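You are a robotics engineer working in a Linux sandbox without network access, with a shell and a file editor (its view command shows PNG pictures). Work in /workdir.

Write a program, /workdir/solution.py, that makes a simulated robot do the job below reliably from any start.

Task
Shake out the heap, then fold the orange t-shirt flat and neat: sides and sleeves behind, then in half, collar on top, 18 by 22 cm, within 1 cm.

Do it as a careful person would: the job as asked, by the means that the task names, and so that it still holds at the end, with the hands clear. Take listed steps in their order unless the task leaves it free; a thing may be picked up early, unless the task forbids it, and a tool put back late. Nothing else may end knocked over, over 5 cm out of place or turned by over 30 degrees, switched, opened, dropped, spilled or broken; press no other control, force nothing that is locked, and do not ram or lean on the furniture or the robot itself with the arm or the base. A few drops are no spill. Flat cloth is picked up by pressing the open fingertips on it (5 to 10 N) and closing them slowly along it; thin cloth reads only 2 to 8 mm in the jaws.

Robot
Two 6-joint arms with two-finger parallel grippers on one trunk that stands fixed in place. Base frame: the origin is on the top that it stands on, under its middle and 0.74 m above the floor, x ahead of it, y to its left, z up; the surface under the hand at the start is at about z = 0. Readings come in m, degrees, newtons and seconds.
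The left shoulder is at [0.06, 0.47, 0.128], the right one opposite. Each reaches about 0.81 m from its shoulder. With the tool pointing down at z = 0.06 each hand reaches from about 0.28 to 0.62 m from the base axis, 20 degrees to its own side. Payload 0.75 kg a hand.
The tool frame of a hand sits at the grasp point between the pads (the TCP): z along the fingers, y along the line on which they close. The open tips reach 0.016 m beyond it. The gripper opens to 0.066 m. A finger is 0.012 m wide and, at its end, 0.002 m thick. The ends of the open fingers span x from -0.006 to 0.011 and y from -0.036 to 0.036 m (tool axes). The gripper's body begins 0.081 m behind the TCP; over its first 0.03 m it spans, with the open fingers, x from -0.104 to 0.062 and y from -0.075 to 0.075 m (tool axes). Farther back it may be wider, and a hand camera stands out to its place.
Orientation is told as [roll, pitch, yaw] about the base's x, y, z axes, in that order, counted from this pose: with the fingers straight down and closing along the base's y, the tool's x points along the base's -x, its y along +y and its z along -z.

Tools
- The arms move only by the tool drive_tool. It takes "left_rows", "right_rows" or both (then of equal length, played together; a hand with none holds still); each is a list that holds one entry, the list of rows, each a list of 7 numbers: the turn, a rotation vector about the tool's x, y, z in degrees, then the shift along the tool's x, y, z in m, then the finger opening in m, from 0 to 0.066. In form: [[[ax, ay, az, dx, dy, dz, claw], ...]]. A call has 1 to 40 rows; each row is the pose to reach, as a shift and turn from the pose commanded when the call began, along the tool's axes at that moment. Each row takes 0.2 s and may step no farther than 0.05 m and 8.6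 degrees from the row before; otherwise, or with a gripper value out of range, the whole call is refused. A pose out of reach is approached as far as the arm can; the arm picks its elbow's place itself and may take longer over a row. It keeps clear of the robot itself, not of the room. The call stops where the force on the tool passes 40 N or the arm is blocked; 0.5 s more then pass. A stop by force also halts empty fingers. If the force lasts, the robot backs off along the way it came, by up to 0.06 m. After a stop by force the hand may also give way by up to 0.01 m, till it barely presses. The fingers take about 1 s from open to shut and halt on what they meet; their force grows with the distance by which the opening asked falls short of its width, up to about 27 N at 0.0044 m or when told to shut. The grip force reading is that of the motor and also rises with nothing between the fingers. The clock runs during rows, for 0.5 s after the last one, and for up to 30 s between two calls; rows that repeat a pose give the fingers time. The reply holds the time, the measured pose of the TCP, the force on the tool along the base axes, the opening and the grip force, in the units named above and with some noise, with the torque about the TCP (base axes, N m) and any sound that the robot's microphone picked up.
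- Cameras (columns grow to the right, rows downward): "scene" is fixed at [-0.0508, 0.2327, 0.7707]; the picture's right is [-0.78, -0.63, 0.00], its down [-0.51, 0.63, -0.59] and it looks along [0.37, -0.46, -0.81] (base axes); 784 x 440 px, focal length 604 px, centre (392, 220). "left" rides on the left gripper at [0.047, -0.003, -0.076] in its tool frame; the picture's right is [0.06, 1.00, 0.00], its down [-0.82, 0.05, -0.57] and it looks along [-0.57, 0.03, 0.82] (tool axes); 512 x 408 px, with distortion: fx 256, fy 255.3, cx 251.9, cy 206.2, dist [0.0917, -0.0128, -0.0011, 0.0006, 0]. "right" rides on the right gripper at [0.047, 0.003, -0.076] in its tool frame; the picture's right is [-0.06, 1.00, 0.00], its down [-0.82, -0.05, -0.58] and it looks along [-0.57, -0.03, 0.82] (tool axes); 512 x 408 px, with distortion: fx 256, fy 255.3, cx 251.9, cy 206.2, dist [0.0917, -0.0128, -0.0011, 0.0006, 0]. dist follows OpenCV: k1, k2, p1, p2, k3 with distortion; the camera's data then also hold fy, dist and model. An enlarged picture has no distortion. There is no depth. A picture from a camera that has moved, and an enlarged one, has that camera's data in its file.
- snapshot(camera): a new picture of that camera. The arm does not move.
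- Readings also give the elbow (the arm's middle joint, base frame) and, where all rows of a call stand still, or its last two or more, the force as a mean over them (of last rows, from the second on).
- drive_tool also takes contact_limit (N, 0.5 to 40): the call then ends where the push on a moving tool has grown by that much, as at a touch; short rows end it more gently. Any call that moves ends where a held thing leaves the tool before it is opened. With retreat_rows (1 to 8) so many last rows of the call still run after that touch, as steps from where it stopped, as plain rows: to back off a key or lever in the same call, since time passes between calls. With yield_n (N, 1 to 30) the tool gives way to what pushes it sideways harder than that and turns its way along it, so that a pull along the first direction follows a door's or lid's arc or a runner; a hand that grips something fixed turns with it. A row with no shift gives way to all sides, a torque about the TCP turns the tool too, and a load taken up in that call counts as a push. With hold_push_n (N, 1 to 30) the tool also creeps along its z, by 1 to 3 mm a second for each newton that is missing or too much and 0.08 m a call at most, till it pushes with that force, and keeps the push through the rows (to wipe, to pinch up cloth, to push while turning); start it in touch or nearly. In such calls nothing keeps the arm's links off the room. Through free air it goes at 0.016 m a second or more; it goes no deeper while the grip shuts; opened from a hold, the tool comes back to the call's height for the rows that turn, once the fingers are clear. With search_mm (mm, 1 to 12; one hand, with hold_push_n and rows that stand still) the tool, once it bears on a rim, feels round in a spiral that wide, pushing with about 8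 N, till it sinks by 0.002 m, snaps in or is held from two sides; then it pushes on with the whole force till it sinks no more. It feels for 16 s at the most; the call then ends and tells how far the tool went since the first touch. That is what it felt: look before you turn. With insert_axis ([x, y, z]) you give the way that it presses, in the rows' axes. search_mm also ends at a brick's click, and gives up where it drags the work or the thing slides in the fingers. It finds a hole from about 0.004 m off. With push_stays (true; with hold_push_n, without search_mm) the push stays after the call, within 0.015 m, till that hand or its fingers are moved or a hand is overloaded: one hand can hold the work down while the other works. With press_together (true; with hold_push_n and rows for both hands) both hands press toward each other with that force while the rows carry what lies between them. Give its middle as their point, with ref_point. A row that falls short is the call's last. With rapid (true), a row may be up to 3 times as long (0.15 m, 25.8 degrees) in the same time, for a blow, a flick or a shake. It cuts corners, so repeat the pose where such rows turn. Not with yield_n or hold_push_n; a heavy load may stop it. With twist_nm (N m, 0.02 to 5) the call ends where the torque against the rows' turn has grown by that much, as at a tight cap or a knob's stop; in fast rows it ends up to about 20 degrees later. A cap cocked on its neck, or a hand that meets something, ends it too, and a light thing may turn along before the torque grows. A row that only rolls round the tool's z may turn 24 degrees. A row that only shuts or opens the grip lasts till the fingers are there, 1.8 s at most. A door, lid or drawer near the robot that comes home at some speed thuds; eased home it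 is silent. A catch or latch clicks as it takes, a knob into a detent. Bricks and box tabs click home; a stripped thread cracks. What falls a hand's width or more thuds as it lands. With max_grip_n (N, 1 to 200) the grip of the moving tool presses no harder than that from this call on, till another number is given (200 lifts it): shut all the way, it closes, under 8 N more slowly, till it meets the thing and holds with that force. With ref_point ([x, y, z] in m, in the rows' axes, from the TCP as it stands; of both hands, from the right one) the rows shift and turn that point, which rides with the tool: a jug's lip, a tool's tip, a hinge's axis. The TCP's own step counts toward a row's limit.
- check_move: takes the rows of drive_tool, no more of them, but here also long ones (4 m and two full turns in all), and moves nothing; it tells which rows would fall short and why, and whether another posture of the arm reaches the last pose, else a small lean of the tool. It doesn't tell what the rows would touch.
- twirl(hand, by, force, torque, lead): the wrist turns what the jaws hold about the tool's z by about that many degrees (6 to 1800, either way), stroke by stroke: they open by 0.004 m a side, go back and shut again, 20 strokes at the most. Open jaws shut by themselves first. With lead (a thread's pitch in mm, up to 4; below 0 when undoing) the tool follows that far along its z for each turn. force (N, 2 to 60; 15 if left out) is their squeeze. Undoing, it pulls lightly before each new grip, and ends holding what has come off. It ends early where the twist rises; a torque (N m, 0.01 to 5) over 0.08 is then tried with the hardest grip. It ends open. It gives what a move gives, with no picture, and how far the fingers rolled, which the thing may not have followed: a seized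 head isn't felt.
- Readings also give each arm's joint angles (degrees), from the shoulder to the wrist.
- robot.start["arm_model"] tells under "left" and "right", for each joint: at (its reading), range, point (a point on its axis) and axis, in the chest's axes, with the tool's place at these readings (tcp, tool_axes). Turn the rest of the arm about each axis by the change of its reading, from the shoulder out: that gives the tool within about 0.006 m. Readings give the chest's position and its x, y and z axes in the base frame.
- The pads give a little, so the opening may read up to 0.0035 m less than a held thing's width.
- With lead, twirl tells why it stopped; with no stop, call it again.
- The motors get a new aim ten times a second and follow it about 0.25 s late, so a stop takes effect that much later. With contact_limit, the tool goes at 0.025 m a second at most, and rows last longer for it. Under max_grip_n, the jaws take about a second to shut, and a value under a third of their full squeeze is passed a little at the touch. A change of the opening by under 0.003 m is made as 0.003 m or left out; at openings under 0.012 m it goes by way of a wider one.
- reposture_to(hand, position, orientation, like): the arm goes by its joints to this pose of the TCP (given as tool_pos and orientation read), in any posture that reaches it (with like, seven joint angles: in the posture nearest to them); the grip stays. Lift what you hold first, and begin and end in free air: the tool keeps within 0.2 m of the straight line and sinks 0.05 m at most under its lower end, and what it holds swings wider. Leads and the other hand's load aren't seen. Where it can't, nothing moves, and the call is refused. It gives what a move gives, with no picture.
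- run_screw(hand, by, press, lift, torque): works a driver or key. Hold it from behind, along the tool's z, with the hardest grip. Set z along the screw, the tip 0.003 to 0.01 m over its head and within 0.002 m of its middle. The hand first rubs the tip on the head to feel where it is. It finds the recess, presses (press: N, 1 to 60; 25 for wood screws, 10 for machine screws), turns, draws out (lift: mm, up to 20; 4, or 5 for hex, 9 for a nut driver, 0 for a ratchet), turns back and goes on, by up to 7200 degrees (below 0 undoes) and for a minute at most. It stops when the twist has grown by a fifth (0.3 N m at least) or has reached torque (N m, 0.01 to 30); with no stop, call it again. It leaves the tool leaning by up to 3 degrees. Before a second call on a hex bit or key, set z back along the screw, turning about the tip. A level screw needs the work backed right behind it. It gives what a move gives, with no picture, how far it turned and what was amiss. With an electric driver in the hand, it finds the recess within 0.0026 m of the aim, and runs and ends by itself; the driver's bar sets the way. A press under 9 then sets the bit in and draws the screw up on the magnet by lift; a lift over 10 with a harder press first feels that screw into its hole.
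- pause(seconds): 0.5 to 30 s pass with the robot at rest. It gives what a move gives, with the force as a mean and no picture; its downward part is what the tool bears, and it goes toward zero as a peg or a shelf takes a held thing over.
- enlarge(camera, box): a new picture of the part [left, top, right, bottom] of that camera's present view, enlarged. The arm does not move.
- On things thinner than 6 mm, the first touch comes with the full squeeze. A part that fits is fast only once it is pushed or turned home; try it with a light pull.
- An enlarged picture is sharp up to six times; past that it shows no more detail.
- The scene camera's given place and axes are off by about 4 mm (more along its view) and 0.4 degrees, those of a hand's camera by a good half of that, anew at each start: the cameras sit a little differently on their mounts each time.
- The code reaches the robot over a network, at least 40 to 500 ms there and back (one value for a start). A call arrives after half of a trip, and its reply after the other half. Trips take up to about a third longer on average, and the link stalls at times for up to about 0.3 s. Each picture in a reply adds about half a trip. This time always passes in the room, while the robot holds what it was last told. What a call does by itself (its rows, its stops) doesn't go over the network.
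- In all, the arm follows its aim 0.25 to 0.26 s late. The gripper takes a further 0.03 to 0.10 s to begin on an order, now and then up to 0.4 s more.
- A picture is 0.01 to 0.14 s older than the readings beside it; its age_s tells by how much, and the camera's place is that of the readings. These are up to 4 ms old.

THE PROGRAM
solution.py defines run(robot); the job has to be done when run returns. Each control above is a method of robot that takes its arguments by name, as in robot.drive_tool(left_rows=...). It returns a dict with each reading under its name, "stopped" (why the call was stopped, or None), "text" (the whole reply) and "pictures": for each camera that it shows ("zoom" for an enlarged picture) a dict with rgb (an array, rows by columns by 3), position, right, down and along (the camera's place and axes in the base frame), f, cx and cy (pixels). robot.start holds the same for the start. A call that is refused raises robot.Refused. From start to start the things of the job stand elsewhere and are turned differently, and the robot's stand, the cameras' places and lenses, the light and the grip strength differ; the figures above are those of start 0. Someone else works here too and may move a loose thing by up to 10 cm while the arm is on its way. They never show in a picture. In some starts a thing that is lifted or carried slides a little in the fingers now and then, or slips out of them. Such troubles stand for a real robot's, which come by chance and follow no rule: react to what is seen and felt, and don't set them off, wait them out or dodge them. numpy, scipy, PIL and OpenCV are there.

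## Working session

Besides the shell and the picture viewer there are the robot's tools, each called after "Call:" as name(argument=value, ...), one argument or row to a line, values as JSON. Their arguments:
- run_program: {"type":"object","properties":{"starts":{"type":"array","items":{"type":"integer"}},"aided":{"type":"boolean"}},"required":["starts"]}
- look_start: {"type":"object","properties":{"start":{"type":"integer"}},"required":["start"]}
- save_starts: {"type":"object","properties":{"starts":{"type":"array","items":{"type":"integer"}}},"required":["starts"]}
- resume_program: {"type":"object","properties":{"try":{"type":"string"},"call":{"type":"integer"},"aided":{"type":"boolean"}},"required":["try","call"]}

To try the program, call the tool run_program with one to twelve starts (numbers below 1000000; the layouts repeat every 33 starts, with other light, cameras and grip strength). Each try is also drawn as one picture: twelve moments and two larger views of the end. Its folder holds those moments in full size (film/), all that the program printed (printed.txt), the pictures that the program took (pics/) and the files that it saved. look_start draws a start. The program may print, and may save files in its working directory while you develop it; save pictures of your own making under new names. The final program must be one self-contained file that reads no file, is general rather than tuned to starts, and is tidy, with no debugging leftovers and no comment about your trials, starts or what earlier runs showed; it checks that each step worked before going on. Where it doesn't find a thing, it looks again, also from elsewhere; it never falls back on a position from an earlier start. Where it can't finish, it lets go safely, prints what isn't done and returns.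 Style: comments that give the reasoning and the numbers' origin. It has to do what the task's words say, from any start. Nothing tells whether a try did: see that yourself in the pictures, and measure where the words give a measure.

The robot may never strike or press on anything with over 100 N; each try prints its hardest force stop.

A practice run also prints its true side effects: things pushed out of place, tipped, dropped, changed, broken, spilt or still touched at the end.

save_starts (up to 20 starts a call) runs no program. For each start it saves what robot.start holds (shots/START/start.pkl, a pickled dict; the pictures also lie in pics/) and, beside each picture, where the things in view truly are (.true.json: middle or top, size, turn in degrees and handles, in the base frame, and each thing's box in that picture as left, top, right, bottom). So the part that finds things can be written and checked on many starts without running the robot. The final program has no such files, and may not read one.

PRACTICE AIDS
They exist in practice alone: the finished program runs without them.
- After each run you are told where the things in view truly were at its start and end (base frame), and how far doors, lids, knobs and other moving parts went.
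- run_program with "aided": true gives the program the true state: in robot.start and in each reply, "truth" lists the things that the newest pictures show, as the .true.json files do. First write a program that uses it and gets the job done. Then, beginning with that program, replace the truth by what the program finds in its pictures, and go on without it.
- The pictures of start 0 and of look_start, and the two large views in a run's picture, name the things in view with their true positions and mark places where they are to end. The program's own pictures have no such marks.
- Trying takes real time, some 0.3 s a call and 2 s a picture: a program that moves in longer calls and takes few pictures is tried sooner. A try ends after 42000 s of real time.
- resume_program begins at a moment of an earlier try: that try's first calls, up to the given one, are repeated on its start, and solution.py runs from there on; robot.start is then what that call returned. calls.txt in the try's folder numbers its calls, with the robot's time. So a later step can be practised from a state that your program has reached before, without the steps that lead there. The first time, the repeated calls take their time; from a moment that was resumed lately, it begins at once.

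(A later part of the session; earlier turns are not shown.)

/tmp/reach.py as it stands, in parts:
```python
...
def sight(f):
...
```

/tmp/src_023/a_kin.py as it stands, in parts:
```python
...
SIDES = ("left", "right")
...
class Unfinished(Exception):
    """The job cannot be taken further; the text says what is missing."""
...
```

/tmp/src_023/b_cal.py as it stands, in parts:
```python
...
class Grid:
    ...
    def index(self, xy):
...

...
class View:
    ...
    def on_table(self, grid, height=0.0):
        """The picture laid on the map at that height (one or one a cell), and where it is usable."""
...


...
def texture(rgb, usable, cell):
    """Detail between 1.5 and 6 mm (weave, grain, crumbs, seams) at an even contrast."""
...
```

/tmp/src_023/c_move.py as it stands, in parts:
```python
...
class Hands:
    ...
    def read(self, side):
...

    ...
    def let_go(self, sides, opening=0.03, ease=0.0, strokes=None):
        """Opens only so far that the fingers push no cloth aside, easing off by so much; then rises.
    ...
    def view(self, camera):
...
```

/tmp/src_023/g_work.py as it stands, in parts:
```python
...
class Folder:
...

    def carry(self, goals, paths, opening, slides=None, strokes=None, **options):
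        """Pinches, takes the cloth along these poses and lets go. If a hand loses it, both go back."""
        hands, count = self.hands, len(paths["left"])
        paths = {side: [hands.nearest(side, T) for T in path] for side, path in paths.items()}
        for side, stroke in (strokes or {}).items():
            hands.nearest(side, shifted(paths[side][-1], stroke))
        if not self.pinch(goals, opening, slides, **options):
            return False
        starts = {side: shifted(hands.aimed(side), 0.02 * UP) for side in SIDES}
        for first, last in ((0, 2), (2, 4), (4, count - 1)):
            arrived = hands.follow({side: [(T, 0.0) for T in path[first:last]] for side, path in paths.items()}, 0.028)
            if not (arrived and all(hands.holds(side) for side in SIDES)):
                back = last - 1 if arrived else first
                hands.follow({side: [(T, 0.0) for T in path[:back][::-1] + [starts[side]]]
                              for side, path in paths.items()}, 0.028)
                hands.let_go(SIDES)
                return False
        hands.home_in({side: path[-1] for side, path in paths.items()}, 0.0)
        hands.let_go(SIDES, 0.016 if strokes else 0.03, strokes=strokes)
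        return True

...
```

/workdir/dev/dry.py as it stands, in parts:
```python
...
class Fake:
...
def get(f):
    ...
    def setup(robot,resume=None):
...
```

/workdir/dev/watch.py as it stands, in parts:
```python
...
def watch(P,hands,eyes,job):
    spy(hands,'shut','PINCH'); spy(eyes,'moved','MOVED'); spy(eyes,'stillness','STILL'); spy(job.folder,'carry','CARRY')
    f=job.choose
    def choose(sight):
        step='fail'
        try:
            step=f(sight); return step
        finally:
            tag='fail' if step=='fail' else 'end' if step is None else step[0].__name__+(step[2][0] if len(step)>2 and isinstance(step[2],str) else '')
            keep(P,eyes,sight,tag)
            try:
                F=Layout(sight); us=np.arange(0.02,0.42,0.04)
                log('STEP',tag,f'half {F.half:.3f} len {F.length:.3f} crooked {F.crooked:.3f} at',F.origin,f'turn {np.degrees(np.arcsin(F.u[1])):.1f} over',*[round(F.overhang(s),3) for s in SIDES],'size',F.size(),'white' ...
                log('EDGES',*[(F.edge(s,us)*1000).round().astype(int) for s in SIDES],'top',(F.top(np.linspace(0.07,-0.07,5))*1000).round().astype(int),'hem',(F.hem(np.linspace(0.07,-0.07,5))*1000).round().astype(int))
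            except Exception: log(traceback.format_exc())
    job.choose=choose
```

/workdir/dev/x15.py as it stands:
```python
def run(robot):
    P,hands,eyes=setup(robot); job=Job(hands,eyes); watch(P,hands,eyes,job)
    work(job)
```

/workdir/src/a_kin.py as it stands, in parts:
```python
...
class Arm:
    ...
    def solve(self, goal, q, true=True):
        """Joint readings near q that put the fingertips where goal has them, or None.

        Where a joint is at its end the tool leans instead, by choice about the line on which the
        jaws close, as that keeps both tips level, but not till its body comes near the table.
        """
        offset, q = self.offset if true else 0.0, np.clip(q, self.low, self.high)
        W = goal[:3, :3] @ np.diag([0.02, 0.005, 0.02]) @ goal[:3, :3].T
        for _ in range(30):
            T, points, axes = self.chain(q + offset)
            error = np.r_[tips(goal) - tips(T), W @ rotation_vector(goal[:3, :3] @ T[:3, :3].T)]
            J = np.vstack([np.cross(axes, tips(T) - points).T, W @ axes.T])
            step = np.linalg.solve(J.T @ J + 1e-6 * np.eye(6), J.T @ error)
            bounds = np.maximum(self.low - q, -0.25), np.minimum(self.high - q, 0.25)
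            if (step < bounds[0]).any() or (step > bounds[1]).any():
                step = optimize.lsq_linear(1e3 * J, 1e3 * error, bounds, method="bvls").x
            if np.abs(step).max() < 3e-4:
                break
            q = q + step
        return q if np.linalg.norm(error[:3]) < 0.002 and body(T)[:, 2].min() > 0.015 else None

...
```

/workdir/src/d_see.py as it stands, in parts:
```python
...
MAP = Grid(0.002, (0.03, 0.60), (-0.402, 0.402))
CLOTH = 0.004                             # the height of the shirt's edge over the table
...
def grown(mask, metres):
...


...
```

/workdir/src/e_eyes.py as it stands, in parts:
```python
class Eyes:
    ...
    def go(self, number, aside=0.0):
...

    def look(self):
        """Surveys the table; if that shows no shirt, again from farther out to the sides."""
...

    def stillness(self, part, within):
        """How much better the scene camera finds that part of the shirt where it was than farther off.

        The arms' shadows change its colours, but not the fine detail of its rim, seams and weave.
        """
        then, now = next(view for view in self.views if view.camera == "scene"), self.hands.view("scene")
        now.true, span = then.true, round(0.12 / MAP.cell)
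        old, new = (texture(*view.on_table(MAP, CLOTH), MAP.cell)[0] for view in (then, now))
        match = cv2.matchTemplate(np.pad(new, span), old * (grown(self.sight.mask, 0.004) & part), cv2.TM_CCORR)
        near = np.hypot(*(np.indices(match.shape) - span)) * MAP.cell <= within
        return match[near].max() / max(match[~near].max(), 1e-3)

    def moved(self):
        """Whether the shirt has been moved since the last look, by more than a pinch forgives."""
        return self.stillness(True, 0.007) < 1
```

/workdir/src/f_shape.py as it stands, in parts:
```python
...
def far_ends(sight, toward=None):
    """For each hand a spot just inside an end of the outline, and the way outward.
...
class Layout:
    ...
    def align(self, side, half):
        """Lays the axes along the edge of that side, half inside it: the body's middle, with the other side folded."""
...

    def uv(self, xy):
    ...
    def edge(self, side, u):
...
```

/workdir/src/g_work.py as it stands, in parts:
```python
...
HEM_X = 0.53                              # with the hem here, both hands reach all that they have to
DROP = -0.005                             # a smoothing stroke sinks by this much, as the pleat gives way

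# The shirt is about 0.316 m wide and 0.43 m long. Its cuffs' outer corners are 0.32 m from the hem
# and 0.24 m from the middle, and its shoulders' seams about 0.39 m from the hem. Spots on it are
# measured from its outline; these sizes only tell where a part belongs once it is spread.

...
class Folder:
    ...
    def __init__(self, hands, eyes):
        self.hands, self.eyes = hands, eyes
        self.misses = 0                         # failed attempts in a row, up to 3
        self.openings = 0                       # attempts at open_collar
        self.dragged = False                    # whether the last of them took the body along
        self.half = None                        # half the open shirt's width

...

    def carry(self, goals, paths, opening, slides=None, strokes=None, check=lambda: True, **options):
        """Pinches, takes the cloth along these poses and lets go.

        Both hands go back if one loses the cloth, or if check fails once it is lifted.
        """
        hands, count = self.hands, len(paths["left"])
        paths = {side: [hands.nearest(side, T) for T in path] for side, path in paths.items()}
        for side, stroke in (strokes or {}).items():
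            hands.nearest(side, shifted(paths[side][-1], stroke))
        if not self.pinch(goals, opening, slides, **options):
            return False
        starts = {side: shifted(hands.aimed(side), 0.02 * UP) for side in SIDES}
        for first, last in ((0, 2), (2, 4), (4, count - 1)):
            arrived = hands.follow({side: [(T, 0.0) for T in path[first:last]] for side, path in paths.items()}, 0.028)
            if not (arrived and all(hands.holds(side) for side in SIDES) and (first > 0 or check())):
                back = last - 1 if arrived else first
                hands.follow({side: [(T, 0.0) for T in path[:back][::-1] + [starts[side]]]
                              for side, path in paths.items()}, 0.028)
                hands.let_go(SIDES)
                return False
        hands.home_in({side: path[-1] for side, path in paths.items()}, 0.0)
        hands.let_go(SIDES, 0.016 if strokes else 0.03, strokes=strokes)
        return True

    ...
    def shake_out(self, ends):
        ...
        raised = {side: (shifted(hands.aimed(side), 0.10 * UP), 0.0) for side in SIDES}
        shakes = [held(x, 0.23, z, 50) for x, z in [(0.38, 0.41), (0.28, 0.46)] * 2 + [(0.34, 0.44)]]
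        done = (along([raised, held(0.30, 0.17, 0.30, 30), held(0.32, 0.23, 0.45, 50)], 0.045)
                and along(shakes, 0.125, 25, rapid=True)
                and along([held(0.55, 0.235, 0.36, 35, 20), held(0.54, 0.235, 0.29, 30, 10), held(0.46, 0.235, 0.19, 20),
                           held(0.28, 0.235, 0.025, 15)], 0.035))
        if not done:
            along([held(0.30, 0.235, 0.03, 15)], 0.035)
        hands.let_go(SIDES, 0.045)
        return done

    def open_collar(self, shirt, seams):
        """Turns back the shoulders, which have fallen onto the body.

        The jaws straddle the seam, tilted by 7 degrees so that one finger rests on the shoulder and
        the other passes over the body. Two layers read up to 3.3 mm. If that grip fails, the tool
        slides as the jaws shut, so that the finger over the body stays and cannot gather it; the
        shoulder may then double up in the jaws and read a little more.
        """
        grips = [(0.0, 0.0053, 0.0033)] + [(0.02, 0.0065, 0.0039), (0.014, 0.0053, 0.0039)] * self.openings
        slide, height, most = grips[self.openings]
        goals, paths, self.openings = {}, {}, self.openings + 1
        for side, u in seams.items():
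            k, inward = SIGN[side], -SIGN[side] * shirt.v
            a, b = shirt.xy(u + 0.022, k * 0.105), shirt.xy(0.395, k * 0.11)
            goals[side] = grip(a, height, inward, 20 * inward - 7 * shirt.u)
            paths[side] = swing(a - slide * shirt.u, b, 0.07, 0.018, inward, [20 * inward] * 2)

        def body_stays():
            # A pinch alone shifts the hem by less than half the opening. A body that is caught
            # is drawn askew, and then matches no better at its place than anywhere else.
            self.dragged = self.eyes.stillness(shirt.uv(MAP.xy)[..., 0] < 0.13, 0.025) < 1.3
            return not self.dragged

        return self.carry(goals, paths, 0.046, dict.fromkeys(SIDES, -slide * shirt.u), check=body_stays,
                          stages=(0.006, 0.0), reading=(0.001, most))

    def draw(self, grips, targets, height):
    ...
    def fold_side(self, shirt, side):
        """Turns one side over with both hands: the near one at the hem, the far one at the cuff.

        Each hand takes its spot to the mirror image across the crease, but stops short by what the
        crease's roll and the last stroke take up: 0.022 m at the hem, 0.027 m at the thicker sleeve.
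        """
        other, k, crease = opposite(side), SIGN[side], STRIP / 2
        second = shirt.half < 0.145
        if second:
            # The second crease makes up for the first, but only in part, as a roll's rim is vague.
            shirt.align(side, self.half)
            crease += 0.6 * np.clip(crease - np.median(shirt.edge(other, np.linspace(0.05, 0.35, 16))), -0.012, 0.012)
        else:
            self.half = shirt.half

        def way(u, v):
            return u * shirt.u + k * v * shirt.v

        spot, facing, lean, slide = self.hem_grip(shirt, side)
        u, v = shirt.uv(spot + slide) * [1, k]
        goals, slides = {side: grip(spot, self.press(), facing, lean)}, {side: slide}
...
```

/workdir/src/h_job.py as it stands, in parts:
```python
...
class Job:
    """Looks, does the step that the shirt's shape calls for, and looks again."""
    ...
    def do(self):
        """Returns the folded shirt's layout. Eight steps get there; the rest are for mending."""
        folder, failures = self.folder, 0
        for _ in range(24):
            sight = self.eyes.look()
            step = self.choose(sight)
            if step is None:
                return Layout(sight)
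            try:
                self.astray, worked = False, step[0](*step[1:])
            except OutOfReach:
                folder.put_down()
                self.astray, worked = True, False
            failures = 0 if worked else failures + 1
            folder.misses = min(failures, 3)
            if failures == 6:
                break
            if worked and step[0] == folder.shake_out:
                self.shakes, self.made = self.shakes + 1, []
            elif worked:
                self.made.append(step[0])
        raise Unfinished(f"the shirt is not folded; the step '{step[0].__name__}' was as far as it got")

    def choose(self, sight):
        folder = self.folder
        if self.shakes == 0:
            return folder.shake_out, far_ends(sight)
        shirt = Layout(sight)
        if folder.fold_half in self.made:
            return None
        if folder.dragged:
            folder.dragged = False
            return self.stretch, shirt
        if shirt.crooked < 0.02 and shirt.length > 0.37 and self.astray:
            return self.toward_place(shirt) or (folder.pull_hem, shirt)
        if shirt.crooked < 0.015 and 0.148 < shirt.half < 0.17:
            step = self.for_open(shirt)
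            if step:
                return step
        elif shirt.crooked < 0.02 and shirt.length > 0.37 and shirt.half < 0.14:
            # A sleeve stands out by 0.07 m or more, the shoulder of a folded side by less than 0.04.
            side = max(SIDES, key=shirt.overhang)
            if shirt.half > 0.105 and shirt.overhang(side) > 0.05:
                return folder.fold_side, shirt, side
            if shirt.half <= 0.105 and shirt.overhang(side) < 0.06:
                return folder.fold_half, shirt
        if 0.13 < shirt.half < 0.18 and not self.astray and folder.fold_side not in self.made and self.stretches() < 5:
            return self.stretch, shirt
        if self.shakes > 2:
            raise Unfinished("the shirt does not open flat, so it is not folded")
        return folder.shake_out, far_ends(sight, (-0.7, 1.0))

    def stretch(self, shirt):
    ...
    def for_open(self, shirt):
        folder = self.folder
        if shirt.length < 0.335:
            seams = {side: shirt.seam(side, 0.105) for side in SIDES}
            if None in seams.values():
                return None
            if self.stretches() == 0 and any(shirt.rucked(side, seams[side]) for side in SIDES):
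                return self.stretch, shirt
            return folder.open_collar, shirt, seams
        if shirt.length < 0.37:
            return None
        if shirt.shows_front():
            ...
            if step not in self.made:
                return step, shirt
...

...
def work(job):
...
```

```bash
cd /workdir; ls runs/023_start61 | head -30; sed -n 1,12p /tmp/src_023/g_work.py; cat dev/x13.py; cat dev/results.txt | tail -30; cat dev/crease2.py
```

```text
calls.txt
film
film.png
log.txt
look015_shake_out.pkl
look015_shake_out.png
look043_open_collar.pkl
look043_open_collar.png
look070_spread_sleeves.pkl
look070_spread_sleeves.png
look096_pull_shoulders.pkl
look096_pull_shoulders.png
look122_pull_hem.pkl
look122_pull_hem.png
look148_fold_sidel.pkl
look148_fold_sidel.png
look175_fold_sider.pkl
look175_fold_sider.png
look202_fold_half.pkl
look202_fold_half.png
look229_end.pkl
look229_end.png
moves.pkl
pics
printed.txt
solution.py
state


# ---------------------------------------------------------------- the work

WIDTH, LENGTH, TOLERANCE = 0.18, 0.22, 0.01         # the packet that the task asks for
HEM_X = 0.53                              # with the hem here, both hands reach all that they have to
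V = dict(hem_crease=0.091, top_crease=0.084, hem_c=0.015, cuff_c=0.022, hem_height=0.042, hem_land=0.024, drop=0.0,
         half_open=0.042, half_in=0.012, half_slide=0.007, half_c=0.016, half_margin=0.016, half_land=0.036, half_arc=0.085)


def opposite(side):
    return SIDES[side == "left"]
def run(robot):
    P,hands,eyes=setup(robot); n=START%12; job=Job(hands,eyes); watch(P,hands,eyes,job)
    V.update(drop=(0.0,0.006)[n%2],half_arc=(0.085,0.12)[n//2%2])
    log({k:V[k] for k in ('drop','half_arc')})
    work(job)
{'start': 52, 'run': '023_start52', 'call': 38, 'w': 0.04, 'slide': 0.02, 'z': 0.005, 'tilt': 8} ok=False z 11.2/ 9.8  7.0/ 3.0 w [0.0, 0.0] hem0 0.543 xs [0.257 0.271 0.507 0.521] neck [0.355, -0.019, 0.006] top 0.029 open 0.67 024_start52
{'start': 56, 'run': '023_start56', 'call': 38, 'w': 0.04, 'slide': 0.02, 'z': 0.005, 'tilt': 8} ok=False z 10.8/11.2  4.3/ 7.9 w [0.0, 1.9] hem0 0.546 xs [0.278 0.282 0.509 0.543] neck [0.37, 0.007, 0.006] top 0.027 open 0.69 025_start56
{'start': 52, 'run': '023_start52', 'call': 38, 'z': 0.006} ok=False z 12.0/11.7 10.4/ 9.4 w [1.3, 0.3] hem0 0.543 xs [0.258 0.264 0.515 0.521] neck [0.361, -0.018, 0.006] top 0.033 open 0.67 026_start52
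{'start': 52, 'run': '023_start52', 'call': 38, 'slide': -0.015} ok=False z 10.0/ 8.0  7.2/ 4.3 w [1.3, 3.8] hem0 0.543 xs [0.275 0.287 0.525 0.534] neck [0.371, -0.024, 0.006] top 0.027 open 0.68 027_start52
{'start': 52, 'run': '023_start52', 'call': 38, 'w': 0.032, 'far': 0.008, 'tilt': 10, 'z': 0.004} ok=False z 10.4/10.2  8.3/ 7.2 w [1.3, 0.0] hem0 0.543 xs [0.257 0.274 0.514 0.524] neck [0.358, -0.02, 0.006] top 0.032 open 0.67 028_start52
{'start': 56, 'run': '023_start56', 'call': 38, 'z': 0.006} ok=False z 11.3/12.5  9.0/ 9.8 w [0.0, 2.1] hem0 0.546 xs [0.281 0.285 0.513 0.551] neck [0.379, 0.005, 0.006] top 0.027 open 0.69 029_start56
{'start': 56, 'run': '023_start56', 'call': 38, 'slide': -0.015} ok=True z  8.3/10.2  5.6/ 7.7 w [2.5, 2.3] hem0 0.546 xs [0.201 0.25  0.518 0.553] neck [0.132, 0.04, 0.002] top 0.023 open 0.95 030_start56
{'start': 56, 'run': '023_start56', 'call': 38, 'w': 0.032, 'far': 0.008, 'tilt': 10, 'z': 0.004} ok=False z 10.4/11.1  8.2/ 8.9 w [0.0, 0.0] hem0 0.546 xs [0.274 0.277 0.506 0.542] neck [0.367, 0.007, 0.006] top 0.027 open 0.68 031_start56
{'start': 52, 'run': '023_start52', 'call': 38, 'slide': -0.023, 'z': 0.0045} ok=True z 11.0/10.4  7.7/ 6.1 w [1.3, 3.2] hem0 0.543 xs [0.2   0.212 0.509 0.528] neck [0.109, -0.007, 0.002] top 0.022 open 0.95 032_start52
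{'start': 52, 'run': '023_start52', 'call': 38, 'slide': -0.015, 'z': 0.004, 'tilt': 11} ok=False z 12.3/12.1  8.7/ 6.3 w [1.3, 0.0] hem0 0.543 xs [0.257 0.29  0.504 0.531] neck [0.361, -0.022, 0.006] top 0.028 open 0.68 033_start52
{'start': 52, 'run': '023_start52', 'call': 38, 'slide': -0.023, 'w': 0.056, 'z': 0.0035, 'far': -0.005} ok=True z 10.9/ 9.6  8.3/ 5.9 w [2.2, 2.9] hem0 0.543 xs [0.192 0.211 0.496 0.519] neck [0.099, -0.006, 0.002] top 0.022 open 0.94 034_start52
{'start': 56, 'run': '023_start56', 'call': 38, 'slide': -0.023, 'z': 0.0045} ok=False z  9.7/10.9  5.7/ 8.0 w [0.0, 2.7] hem0 0.546 xs [0.286 0.303 0.519 0.554] neck [0.385, 0.004, 0.006] top 0.026 open 0.67 035_start56
{'start': 56, 'run': '023_start56', 'call': 38, 'slide': -0.015, 'z': 0.004, 'tilt': 11} ok=True z 11.6/12.4  7.8/ 9.6 w [2.1, 2.9] hem0 0.546 xs [0.199 0.244 0.262 0.449] neck [0.109, 0.041, 0.007] top 0.042 open 0.68 036_start56
{'start': 56, 'run': '023_start56', 'call': 38, 'slide': -0.023, 'w': 0.056, 'z': 0.0035, 'far': -0.005} ok=True z  9.7/10.9  6.5/ 8.1 w [2.5, 2.7] hem0 0.546 xs [0.184 0.254 0.26  0.448] neck [0.122, 0.038, 0.003] top 0.04 open 0.67 037_start56
{'start': 52, 'run': '023_start52', 'call': 38, 'back': 1} ok=False z 10.0/ 8.2  8.0/ 5.3 w [1.9, 0.0] hem0 0.543 xs [0.254 0.277 0.498 0.517] neck [0.35, -0.022, 0.006] top 0.028 open 0.68 038_start52
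{'start': 52, 'run': '023_start52', 'call': 38, 'slide': -0.023, 'z': 0.0045, 'hem1': [[0.544, 0.115], [0.536, -0.189]], 'hem2': [[0.544, 0.115], [0.536, -0.188]]} ok=True z 10.8/10.1  7.6/ 5.3 w [1.3, 3.5] hem0 0.543 xs [0.203 0.215 0.511 0.529] neck [0.11, -0.006, 0.002] top 0.022 open 0.95 039_start52
{'start': 56, 'run': '023_start56', 'call': 38, 'slide': -0.015, 'z': 0.004, 'tilt': 11, 'back': 1, 'hem1': [[0.553, 0.132], [0.523, -0.174]], 'hem2': [[0.553, 0.132], [0.523, -0.174]]} ok=False z 11.4/12.6  7.5/ 8.4 w [2.1, 2.3] hem0 0.546 xs [0.305 0.311 0.523 0.553] neck [0.393, 0.009, 0.006] top 0.027 open 0.66 040_start56
{'start': 56, 'run': '023_start56', 'call': 38, 'slide': -0.015, 'hem1': [[0.556, 0.132], [0.525, -0.173]], 'hem2': [[0.556, 0.132], [0.525, -0.173]]} ok=True z  8.5/10.3  5.4/ 7.5 w [2.5, 2.3] hem0 0.546 xs [0.198 0.25  0.518 0.552] neck [0.13, 0.04, 0.002] top 0.023 open 0.95 041_start56
{'start': 56, 'run': '023_start56', 'call': 38, 'slide': -0.023, 'w': 0.056, 'z': 0.0035, 'far': -0.005, 'back': 1, 'hem1': [[0.56, 0.133], [0.532, -0.173]], 'hem2': [[0.56, 0.133], [0.532, -0.173]]} ok=False z  9.5/11.1  6.7/ 7.8 w [1.9, 1.9] hem0 0.546 xs [0.314 0.325 0.532 0.56 ] neck [0.403, 0.008, 0.006] top 0.027 open 0.66 042_start56
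{'start': 56, 'run': '023_start56', 'call': 38, 'z': -0.002, 'tilt': 0, 'back': 1, 'hem1': [[0.552, 0.081], [0.428, -0.195]], 'hem2': [[0.518, 0.022], [0.311, -0.188]]} ok=False z  3.7/ 6.0  2.9/ 6.2 w [8.9, 4.0] hem0 0.546 xs [0.295 0.304 0.307 0.519] neck [0.369, 0.002, 0.008] top 0.038 open 0.47 043_start56
{'start': 52, 'run': '023_start52', 'call': 38, 'z': -0.002, 'tilt': 0, 'back': 1, 'hem1': [[0.494, 0.14], [0.527, -0.154]], 'hem2': [[0.408, 0.175], [0.51, -0.091]]} ok=False z  6.4/ 5.3  6.5/ 4.3 w [3.8, 3.5] hem0 0.543 xs [0.282 0.294 0.405 0.51 ] neck [0.361, -0.02, 0.01] top 0.037 open 0.53 044_start52
import pickle,numpy as np,sys
np.set_printoptions(linewidth=220,suppress=True,precision=1)
R=sorted(sum([pickle.load(open(f'/tmp/crease{i}.pkl','rb')) for i in (0,1)],[]),key=lambda r:(r['side'],r['d']))
print('hem: edge0 | v before, pinch, land, stroke | z pinch land open stroke | w | crease, ideal, err | other shift')
for r in R:
    h=r['hem']*1000; e0=r['e0'][1:4].mean()*1000; e1=r['e1'][1:5].mean()*1000; sh=(r['o0'][1:6]-r['o1'][1:6]).mean()*1000
    ideal=(h[1,1]+h[4,1])/2
    t=r['top']*1000; t1=r['e1'][28:36].mean()*1000; ti=(t[1,1]+t[4,1])/2
    print(r['d'],r['side'][0],f"{e0:4.0f} | {h[0,1]:4.0f} {h[1,1]:4.0f} {h[4,1]:4.0f} {h[6,1]:4.0f} | {h[1,2]:3.0f} {h[4,2]:3.0f} {h[5,2]:3.0f} {h[6,2]:3.0f} | {h[1,4]:3.1f} | {e1:3.0f} {ideal:3.0f} {e1-ideal:3.0f} | {sh:3.0f} || {r['cuff'][1]*1000:4.0f} {t[1,1]:4.0f} {t[4,1]:4.0f} z {t[4,2]:3.0f} {t[6,2]:3.0f} w {t[1,4]:3.1f} | {t1:3.0f} {ti:3.0f} {t1-ti:3.0f}")
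```

```bash
cd /workdir; ls -la /tmp/crease*.pkl; python3 dev/crease2.py; diff /tmp/src_023/c_move.py src/c_move.py; sed -n '/def fold_side/,/def fold_half/p' /tmp/src_023/g_work.py
```

```text
-rw-r--r-- 1 agent agent 58657 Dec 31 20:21 /tmp/crease0.pkl
-rw-r--r-- 1 agent agent 58657 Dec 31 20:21 /tmp/crease1.pkl
hem: edge0 | v before, pinch, land, stroke | z pinch land open stroke | w | crease, ideal, err | other shift
022_49 l  156 |  148  139   31    6 |   5  16  16   7 | 3.5 |  68  85 -17 |   1 ||  236  217  -23 z  20  10 w 2.2 |  94  97  -3
022_50 l  148 |  139  133   40   18 |   2  16  16   5 | 2.8 |  75  87 -12 |  10 ||  223  208  -10 z  19   8 w 3.2 |  84  99 -14
022_51 l  146 |  137  127   43   22 |   4  16  15   6 | 3.1 |  69  85 -16 |   4 ||  227  209  -15 z  20  11 w 2.2 |  93  97  -4
022_53 l  149 |  141  134   38   15 |   6  16  16   8 | 2.9 |  75  86 -11 |   4 ||  227  207  -14 z  21  11 w 2.7 |  93  96  -3
022_54 l  154 |  146  135   32   11 |   3  22  22  10 | 2.3 |  90  84   6 |   2 ||  232  214  -21 z  19   8 w 2.5 |  86  97 -11
022_55 l  155 |  149  143   30    4 |   3  21  21  11 | 2.4 |  88  86   2 |   6 ||  230  212  -19 z  19   9 w 2.2 |  89  97  -7
022_57 l  150 |  140  133   41   16 |   4  22  23  10 | 2.2 |  89  87   2 |   9 ||  232  215  -20 z  22  11 w 2.5 |  85  97 -13
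022_58 l  153 |  145  139   35   12 |   4  23  23  10 | 3.9 |  81  87  -5 |  10 ||  225  208  -13 z  21  11 w 4.1 |  85  97 -13
022_59 l  158 |  147  143   32   10 |   4  23  23  11 | 4.0 |  90  88   3 |  10 ||  238  220  -25 z  22  12 w 2.5 |  96  98  -2
022_60 l  155 |  150  144   30    8 |   5  17  18   7 | 3.6 |  82  87  -5 |  11 ||  219  201   -8 z  18   9 w 3.2 |  77  97 -20
023_37 l  152 |  144  136   51   21 |   6  23  23  17 | 3.0 |  90  94  -4 |   7 ||  237  219  -24 z  23  19 w 3.0 |  82  98 -16
023_61 l  152 |  143  136   51   21 |   5  23  23  16 | 2.6 |  88  94  -6 |   6 ||  226  208  -13 z  23  19 w 2.2 |  89  97  -9
023_62 l  157 |  151  142   46   14 |   5  23  23  22 | 2.4 |  91  94  -3 |   6 ||  233  217  -20 z  23  25 w 3.4 |  82  99 -17
023_63 l  149 |  142  137   53   23 |   3  23  24  18 | 4.0 |  90  95  -5 |   6 ||  229  212  -15 z  23  18 w 3.3 |  96  99  -2
023_64 l  150 |  141  132   56   26 |   4  22  22  22 | 2.3 |  94  94  -0 |  10 ||  235  220  -21 z  22  25 w 2.3 |  91  99  -8
023_66 l  152 |  145  139   49   18 |   5  22  23  23 | 4.3 |  93  94  -0 |   8 ||  232  216  -19 z  23  25 w 3.5 |  88  98 -10
023_67 l  153 |  145  140   50   20 |   3  24  24  16 | 2.6 |  87  95  -8 |  10 ||  226  208  -12 z  24  19 w 4.0 |  83  98 -15
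023_69 l  150 |  139  132   55   25 |   5  22  23  16 | 3.0 |  85  94  -8 |   4 ||  223  206   -9 z  22  18 w 2.9 |  86  99 -13
023_70 l  151 |  142  136   54   23 |   4  23  22  23 | 2.3 |  97  95   2 |   9 ||  230  212  -16 z  24  25 w 3.6 |  85  98 -13
023_71 l  155 |  151  141   47   18 |   5  22  23  16 | 2.9 |  86  94  -8 |   9 ||  229  213  -15 z  22  18 w 2.6 |  84  99 -14
045_52 l  157 |  151  144   54   24 |   5  23  24  18 | 2.2 |  95  99  -4 |   8 ||  235  218  -11 z  23  19 w 2.6 |  92 103 -11
045_56 l  151 |  150  141   55   26 |   6  24  23  18 | 3.4 |  92  98  -6 |   5 ||  230  215   -7 z  22  18 w 4.0 |  84 104 -20
045_72 l  154 |  147  142   57   28 |   5  23  24  18 | 4.4 |  94 100  -6 |  12 ||  247  229  -24 z  24  21 w 2.7 |  89 102 -13
045_73 l  145 |  134  127   70   41 |   6  23  23  19 | 3.2 |  90  99  -9 |  10 ||  223  206    2 z  22  19 w 2.6 |  95 104  -8
045_76 l  151 |  145  136   62   33 |   5  22  23  18 | 2.6 |  93  99  -6 |   3 ||  236  220  -12 z  23  20 w 2.2 | 100 104  -4
045_77 l  142 |  133  126   72   43 |   3  24  24  18 | 3.0 |  99  99   0 |   7 ||  235  218  -12 z  22  19 w 4.6 |  89 103 -14
045_79 l  153 |  144  135   60   32 |   6  23  24  18 | 2.8 |  88  98 -10 |   8 ||  234  216  -10 z  24  20 w 2.8 |  89 103 -13
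045_81 l  150 |  142  136   63   34 |   4  24  24  18 | 2.5 |  97 100  -3 |  10 ||  224  208   -1 z  22  18 w 4.7 |  94 104 -10
022_49 r  151 |  142  135   37   13 |   4  16  16   6 | 3.2 |  69  86 -17 |  -2 ||  248  232  -35 z  27  17 w 2.9 |  89  98  -9
022_50 r  156 |  149  142   30    8 |   4  16  13   7 | 3.2 |  61  86 -24 | -10 ||  238  220  -26 z  27  16 w 3.2 |  75  97 -22
022_51 r  155 |  151  142   31    9 |   5  16  16   8 | 2.5 |  80  86  -7 | -13 ||  235  218  -23 z  28  17 w 2.5 |  87  98 -10
022_53 r  153 |  146  138   33   10 |   6  16  17   8 | 3.8 |  75  86 -11 |  -9 ||  239  223  -28 z  28  17 w 2.9 |  85  98 -13
022_54 r  156 |  150  144   29    5 |   4  22  21  11 | 2.1 |  79  87  -8 |   9 ||  254  237  -39 z  29  18 w 2.9 |  83  99 -16
022_55 r  155 |  147  141   32    7 |   5  22  23  15 | 3.1 |  77  87 -10 |   8 ||  243  227  -32 z  27  17 w 2.7 |  89  98  -8
022_57 r  158 |  150  143   26    4 |   6  22  20  11 | 2.5 |  89  84   5 |  10 ||  240  223  -28 z  29  18 w 2.5 |  86  98 -11
022_58 r  160 |  155  148   25    1 |   4  20  23  11 | 3.0 |  87  87   0 |   8 ||  238  220  -26 z  27  18 w 4.8 |  86  97 -11
022_59 r  158 |  149  143   29    5 |   5  22  23  13 | 5.0 |  86  86   0 |   7 ||  242  226  -30 z  27  18 w 4.3 |  89  98  -9
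022_60 r  155 |  146  140   32   11 |   6  16  11   9 | 4.2 |  70  86 -16 |  -8 ||  242  224  -29 z  27  16 w 4.0 |  83  98 -14
023_37 r  152 |  145  136   50   19 |   6  23  24  17 | 3.0 |  89  93  -4 |  12 ||  238  221  -25 z  35  30 w 2.7 |  89  98 -10
023_61 r  159 |  155  149   40    9 |   4  23  21  17 | 2.9 |  85  95  -9 |   8 ||  243  226  -30 z  34  29 w 2.6 |  81  98 -18
023_62 r  158 |  151  143   45   13 |   5  24  24  22 | 2.4 |  88  94  -6 |   8 ||  245  227  -31 z  34  35 w 2.4 |  90  98  -8
023_63 r  144 |  132  127   64   33 |   4  22  22  16 | 4.0 |  94  95  -2 |  10 ||  248  229  -34 z  35  30 w 4.0 |  85  98 -13
023_64 r  155 |  147  139   47   16 |   5  23  23  23 | 3.0 |  86  93  -7 |  11 ||  242  223  -28 z  34  36 w 3.0 |  85  98 -12
023_66 r  160 |  152  146   42   10 |   5  23  23  23 | 3.8 |  95  94   1 |   7 ||  245  229  -31 z  35  37 w 4.2 |  92  99  -7
023_67 r  155 |  147  139   47   18 |   5  23  21  17 | 2.6 |  91  93  -2 |   8 ||  242  222  -29 z  35  29 w 2.6 |  86  97 -10
023_69 r  157 |  150  143   45   14 |   6  21  21  15 | 2.2 |  87  94  -7 |   7 ||  242  225  -29 z  33  30 w 2.2 |  94  98  -5
023_70 r  157 |  151  144   46   12 |   5  24  23  24 | 3.6 |  88  95  -7 |  14 ||  238  221  -24 z  35  36 w 3.0 |  89  98  -9
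023_71 r  153 |  141  135   54   22 |   5  24  22  16 | 3.1 |  90  94  -4 |  10 ||  238  222  -24 z  35  30 w 3.1 |  93  99  -6
045_52 r  157 |  150  143   52   21 |   5  23  23  18 | 2.9 |  92  97  -5 |  10 ||  237  220  -16 z  33  30 w 2.6 |  89 102 -13
045_56 r  153 |  147  136   61   31 |   6  23  23  17 | 2.3 | 102  99   3 |   5 ||  235  217  -10 z  32  29 w 3.6 |  96 103  -8
045_72 r  155 |  147  140   66   36 |   5  23  23  18 | 3.1 | 104 103   1 |  11 ||  243  227  -12 z  33  30 w 4.6 | 100 108  -8
045_73 r  153 |  145  138   48   16 |   6  23  23  18 | 2.6 |  87  93  -6 |   8 ||  228  210  -15 z  32  28 w 2.6 |  83  98 -15
045_76 r  157 |  155  143   42    9 |   5  23  22  18 | 3.2 |  86  92  -7 |   1 ||  203  183    8 z  29  27 w 3.4 |  88  95  -7
045_77 r  155 |  148  143   49   19 |   2  23  23  17 | 2.5 |  86  96 -10 |  12 ||  236  220  -21 z  33  29 w 5.1 |  80  99 -20
045_79 r  158 |  151  144   59   29 |   5  23  24  18 | 3.1 |  95 101  -6 |   9 ||  235  216   -8 z  33  29 w 2.8 |  91 104 -13
045_81 r  157 |  150  142   50   19 |   6  22  23  18 | 3.2 |  96  96  -0 |   8 ||  232  215  -13 z  33  30 w 2.9 |  90 101 -11
    def fold_side(self, shirt, side):
        """Turns one side over with both hands: the near one at the hem, the far one at the cuff."""
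        second = shirt.half < 0.145
        if second:
            shirt.align(side, self.half)
        else:
            self.half = shirt.half
        other, k = opposite(side), SIGN[side]

        def way(u, v):
            return u * shirt.u + k * v * shirt.v

        spot, facing, lean, slide = self.hem_grip(shirt, side)
        u, v = shirt.uv(spot) * [1, k]
        b = shirt.xy(u, k * (2 * V["hem_crease"] - v + V["hem_c"]))
        goals, slides = {side: grip(spot, self.press(), facing, lean)}, {side: slide}
        paths = {side: swing(spot + slide, b, V["hem_height"], V["hem_land"], facing, [lean, lean])}

        out, into = turned(np.array([0.0, 1.0]), 40), turned(np.array([0.0, 1.0]), 130)
        spot = shirt.cuff(side) - (0.016 + self.bite()) * out + 0.006 * into
        u, v = spot + 0.012 * into
        a, b = shirt.xy(*spot * [1, k]), shirt.xy(u, k * (2 * V["top_crease"] - v + V["cuff_c"]))
        facing, slides[other] = way(*out), 0.008 * way(*into)
        for lean in (25, 30, 35, 40, 45):
            goals[other] = grip(a, self.press(), facing, lean * facing)
            q = self.hands.arms[other].reach(goals[other])
            if q is not None and gap(self.hands.arms[other].true_pose(q), goals[other])[1] < 1:
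                break
        paths[other] = swing(a + slides[other], b, 0.55 * (v - V["top_crease"]), 0.034 if second else 0.024, facing,
                             [lean * facing, 40 * facing], -k * 90)
        strokes = {side: np.r_[way(0, -0.03), -V["drop"]], other: np.r_[-0.03 * facing, -V["drop"]]}
        return self.carry(goals, paths, 0.036, slides, strokes, stand=1)

    def fold_half(self, strip):
```

```bash
cd /workdir; rm -rf /tmp/src_045; cp -r src /tmp/src_045; python3 - <<'EOF'
import re
def sub(path, old, new):
    s=open(path).read(); assert s.count(old)==1,(path,old,s.count(old)); open(path,'w').write(s.replace(old,new))
g='src/g_work.py'
sub(g,'''        self.openings = 0                       # attempts at open_collar
        self.dragged = False                    # whether the last of them took the body along
''','''        self.openings = 0                       # attempts at open_collar since the last shake
''')
sub(g,'''strokes=None, check=lambda: True, **options):
        """Pinches, takes the cloth along these poses and lets go.

        Both hands go back if one loses the cloth, or if check fails once it is lifted.
        """
''','''strokes=None, **options):
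        """Pinches, takes the cloth along these poses and lets go. Both hands go back if one loses it."""
''')
sub(g,''' and (first > 0 or check())):''','''):''')
sub(g,'''        grips = [(0.0, 0.0053, 0.0033)] + [(0.02, 0.0065, 0.0039), (0.014, 0.0053, 0.0039)] * self.openings
        slide, height, most = grips[self.openings]
''','''        slide, height, most = SEAM_GRIPS[self.openings]
''')
sub(g,'''
        def body_stays():
            # A pinch alone shifts the hem by less than half the opening. A body that is caught
            # is drawn askew, and then matches no better at its place than anywhere else.
            self.dragged = self.eyes.stillness(shirt.uv(MAP.xy)[..., 0] < 0.13, 0.025) < 1.3
            return not self.dragged

        return self.carry(goals, paths, 0.046, dict.fromkeys(SIDES, -slide * shirt.u), check=body_stays,
''','''        return self.carry(goals, paths, 0.046, dict.fromkeys(SIDES, -slide * shirt.u),
''')
sub(g,'''as the pleat gives way
''','''as the pleat gives way

# The ways in which open_collar grips, in turn: the slide, the tips' height and the most that may be read.
SEAM_GRIPS = [(0.0, 0.0053, 0.0033), (0.02, 0.0065, 0.0039), (0.014, 0.0053, 0.0039)]
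''')
sub(g,'''            # The second crease makes up for the first, but only in part, as a roll's rim is vague.
            shirt.align(side, self.half)
            crease += 0.6 * np.clip(crease - np.median(shirt.edge(other, np.linspace(0.05, 0.35, 16))), -0.012, 0.012)
''','''            shirt.align(side, self.half)
''')
sub(g,'''        hands.let_go(SIDES, 0.045)
        return done
''','''        hands.let_go(SIDES, 0.045)
        self.openings = 0
        return done
''')
h='src/h_job.py'
sub(h,'''        if folder.dragged:
            folder.dragged = False
            return self.stretch, shirt
''','')
sub(h,'''        if self.shakes > 2:
            raise Unfinished("the shirt does not open flat, so it is not folded")
        return folder.shake_out, far_ends(sight, (-0.7, 1.0))
''','''        return self.shake_again(shirt)

    def shake_again(self, shirt):
        if self.shakes > 3:
            raise Unfinished("the shirt does not open flat, so it is not folded")
        return self.folder.shake_out, far_ends(shirt.sight, (-0.7, 1.0))
''')
sub(h,'''        if shirt.length < 0.335:
''','''        if shirt.length < 0.335:
            if folder.openings == len(SEAM_GRIPS):
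                return self.shake_again(shirt)
''')
sub(h,'range(24)','range(30)')
e='src/e_eyes.py'
s=open(e).read(); i=s.index('    def stillness')
s=s[:i]+'''    def moved(self):
        """Whether the scene camera finds the shirt clearly better elsewhere than at the last look.

        The arms' shadows change its colours, but not the fine detail of its rim, seams and weave.
        A pinch forgives 0.007 m. Where the arms hide the shirt, all places match about equally.
        """
        then, now = next(view for view in self.views if view.camera == "scene"), self.hands.view("scene")
        now.true, span = then.true, round(0.12 / MAP.cell)
        old, new = (texture(*view.on_table(MAP, CLOTH), MAP.cell)[0] for view in (then, now))
        match = cv2.matchTemplate(np.pad(new, span), old * grown(self.sight.mask, 0.004), cv2.TM_CCORR)
        near = np.hypot(*(np.indices(match.shape) - span)) * MAP.cell <= 0.007
        return match[near].max() < 0.7 * match[~near].max()
'''
open(e,'w').write(s)
EOF
cat dev/movedtest.py; grep -h -B1 "^MOVED" runs/045_start*/log.txt | grep STILL | awk '{print $2}' | sort -n | head -20 | tr '\n' ' '; cat dev/lib.py
```

```text
import sys; sys.path.insert(0,'/workdir/dev')
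from lib import *
import vis
class H: pass
for run in sys.argv[1:]:
    pics=sorted(glob.glob(f'runs/{run}/pics/*scene.png')); ims=[vis.load(p) for p in pics]
    for f in sorted(glob.glob(f'runs/{run}/look*.pkl')):
        vs,_=load_look(f); sc=next(v for v in vs if v.camera=='scene')
        k=int(np.argmin([np.abs(i['rgb'].astype(int)-sc.rgb).mean() for i in ims]))
        if k+1>=len(ims): continue
        e=Eyes.__new__(Eyes); e.views=vs; e.sight=Sight(vs); e.hands=H(); out=[]
        e.hands.view=lambda c: View('scene',ims[k+1]); t0=time.time(); r=e.moved(); out.append((int(r),e.dbg[0],*np.round(e.dbg[1:],4))); dt=time.time()-t0
        for d in ((0.012,0),(0,0.012),(-0.06,0.07)):
            # the picture as if everything had moved by d
            uv=np.array([(0.1,-0.2,0),(0.1,0.2,0),(0.5,0.2,0),(0.5,-0.2,0)]); M=cv2.getPerspectiveTransform(sc.pixel(uv),sc.pixel(uv+[*d,0]))
            e.hands.view=lambda c: View('scene',dict(ims[k+1],rgb=cv2.warpPerspective(ims[k+1]['rgb'],M,(784,440),borderMode=cv2.BORDER_REPLICATE)))
            r=e.moved(); out.append((int(r),round(e.dbg[1]/e.dbg[2],2)))
        print(run,f.split('look')[-1][:-4].ljust(15),*[' '.join(map(str,o))+' |' for o in out],round(dt,2))
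0.8645009 0.908972 0.96074957 1.0035677 1.1075569 1.1166083 1.5809427 1.5869641 1.6360639 1.7080925 1.709364 1.7296833 1.7324668 1.7866747 1.8025415 1.8189108 1.8685079 1.9427121 1.9577868 1.9595906 import glob, sys, pickle, time
sys.path.insert(0,'/workdir/dev')
for _f in sorted(glob.glob('/workdir/src/*.py')): exec(compile(open(_f).read(),_f,'exec'))
from vis import grid as tile
np.set_printoptions(precision=3,suppress=True,linewidth=190)
def mkview(d):
    h=d['cam']
    if h=='scene': return View(h,d['pic'])
    v=View(h,d['pic'],np.radians(d['read'][h+'_joint angles'])[JOINTS]); v.mask_fingers(pose(d['read'][h+'_tool_pos'],attitude(*d['read'][h+'_orientation']))); return v
def u8(a): return np.clip(a,0,255).astype(np.uint8)
def cm(v,lo,hi): return cv2.applyColorMap(u8((np.nan_to_num(v,nan=lo)-lo)/(hi-lo)*255),cv2.COLORMAP_TURBO)[:,:,::-1].copy()
exec(open('/workdir/dev/harness.py').read())
def sight_of(f):
    import os
    c='/tmp/sights/'+f.replace('/','_'); os.makedirs('/tmp/sights',exist_ok=True)
    if not os.path.exists(c): pickle.dump(Sight(load_look(f)[0]).__dict__,open(c,'wb'))
    s=Sight.__new__(Sight); s.__dict__=pickle.load(open(c,'rb')); return s
```

```bash
cd /workdir; sed -i 's/return match\[near\].max() < 0.7 \* match/return match[near].max() < 0.75 * match/' src/e_eyes.py; sed -i "s/ spy(eyes,'stillness','STILL');//" dev/watch.py; cat > dev/x16.py <<'EOF'
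def run(robot):
    P,hands,eyes=setup(robot); job=Job(hands,eyes); watch(P,hands,eyes,job)
    now=dict(step=None,phase=None)
    def snap(tag,cams=SIDES):
        if now['step'] is None: return
        vs=[hands.view(c) for c in cams]
        pickle.dump(dict(views=[dict(v.__dict__,rgb=cv2.imencode('.png',v.rgb)[1],clear=cv2.imencode('.png',v.clear)[1]) for v in vs],truth=P.truth,
                         where={s:hands.where(s) for s in SIDES},state={k:v for k,v in hands.state.items() if k!='pictures'},mean=eyes.calibration.mean),
                    open(f"snap{P.n:03d}_{now['step']}_{tag}.pkl",'wb'))
    choose=job.choose
    def ch(sight):
        step=choose(sight); name=step and step[0].__name__
        now['step']=name+(step[2][0] if name=='fold_side' else '') if name in('fold_side','fold_half') else None
        return step
    job.choose=ch
    shut=hands.shut
    def sh(slides):
        snap('down'); return shut(slides)
    hands.shut=sh
    let_go,follow=hands.let_go,hands.follow
    def fo(*a,**k):
        r=follow(*a,**k)
        if now['phase'] is not None:
            now['phase']+=1
            if now['phase']==3: snap('risen')
        return r
    def lg(*a,**k):
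        if k.get('strokes'): snap('held',SIDES+('scene',)); now['phase']=0
        let_go(*a,**k); now['phase']=None
    hands.let_go,hands.follow=lg,fo
    work(job)
EOF
bash dev/mk.sh dev/x16.py && python3 dev/dry.py dev/x15.py runs/023_start69/look*.pkl 2>&1 | tail -12; bash dev/mk.sh dev/x16.py
```

```text
STEP pull_shoulders half 0.159 len 0.406 crooked 0.004 at [ 0.524 -0.013] turn 9.5 over 0.072 0.089 size [0.421 0.401] white 607 rect [0.407 0.478]
STEP pull_hem half 0.159 len 0.429 crooked 0.005 at [0.488 0.008] turn 1.0 over 0.066 0.095 size [0.421 0.421] white 394 rect [0.429 0.478]
STEP fold_sidel half 0.158 len 0.423 crooked 0.006 at [0.525 0.004] turn -0.6 over 0.068 0.091 size [0.418 0.421] white 289 rect [0.429 0.474]
STEP fold_sider half 0.120 len 0.429 crooked 0.003 at [ 0.529 -0.028] turn -1.1 over 0.003 0.09 size [0.301 0.422] white 6 rect [0.334 0.429]
STEP fold_half half 0.083 len 0.430 crooked 0.003 at [0.529 0.003] turn -2.6 over 0.01 0.002 size [0.171 0.429] white 0 rect [0.173 0.437]
STEP end half 0.086 len 0.215 crooked 0.004 at [0.529 0.004] turn -3.7 over 0.003 0.002 size [0.175 0.215] white 1671 rect [0.178 0.218]
The shirt is folded to 17.5 by 21.5 cm.
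0 ok 858 4.7
The shirt is folded to 17.5 by 21.5 cm.
3 ok 858 6.7
The shirt is folded to 17.5 by 21.5 cm.
5 ok 858 5.1
```

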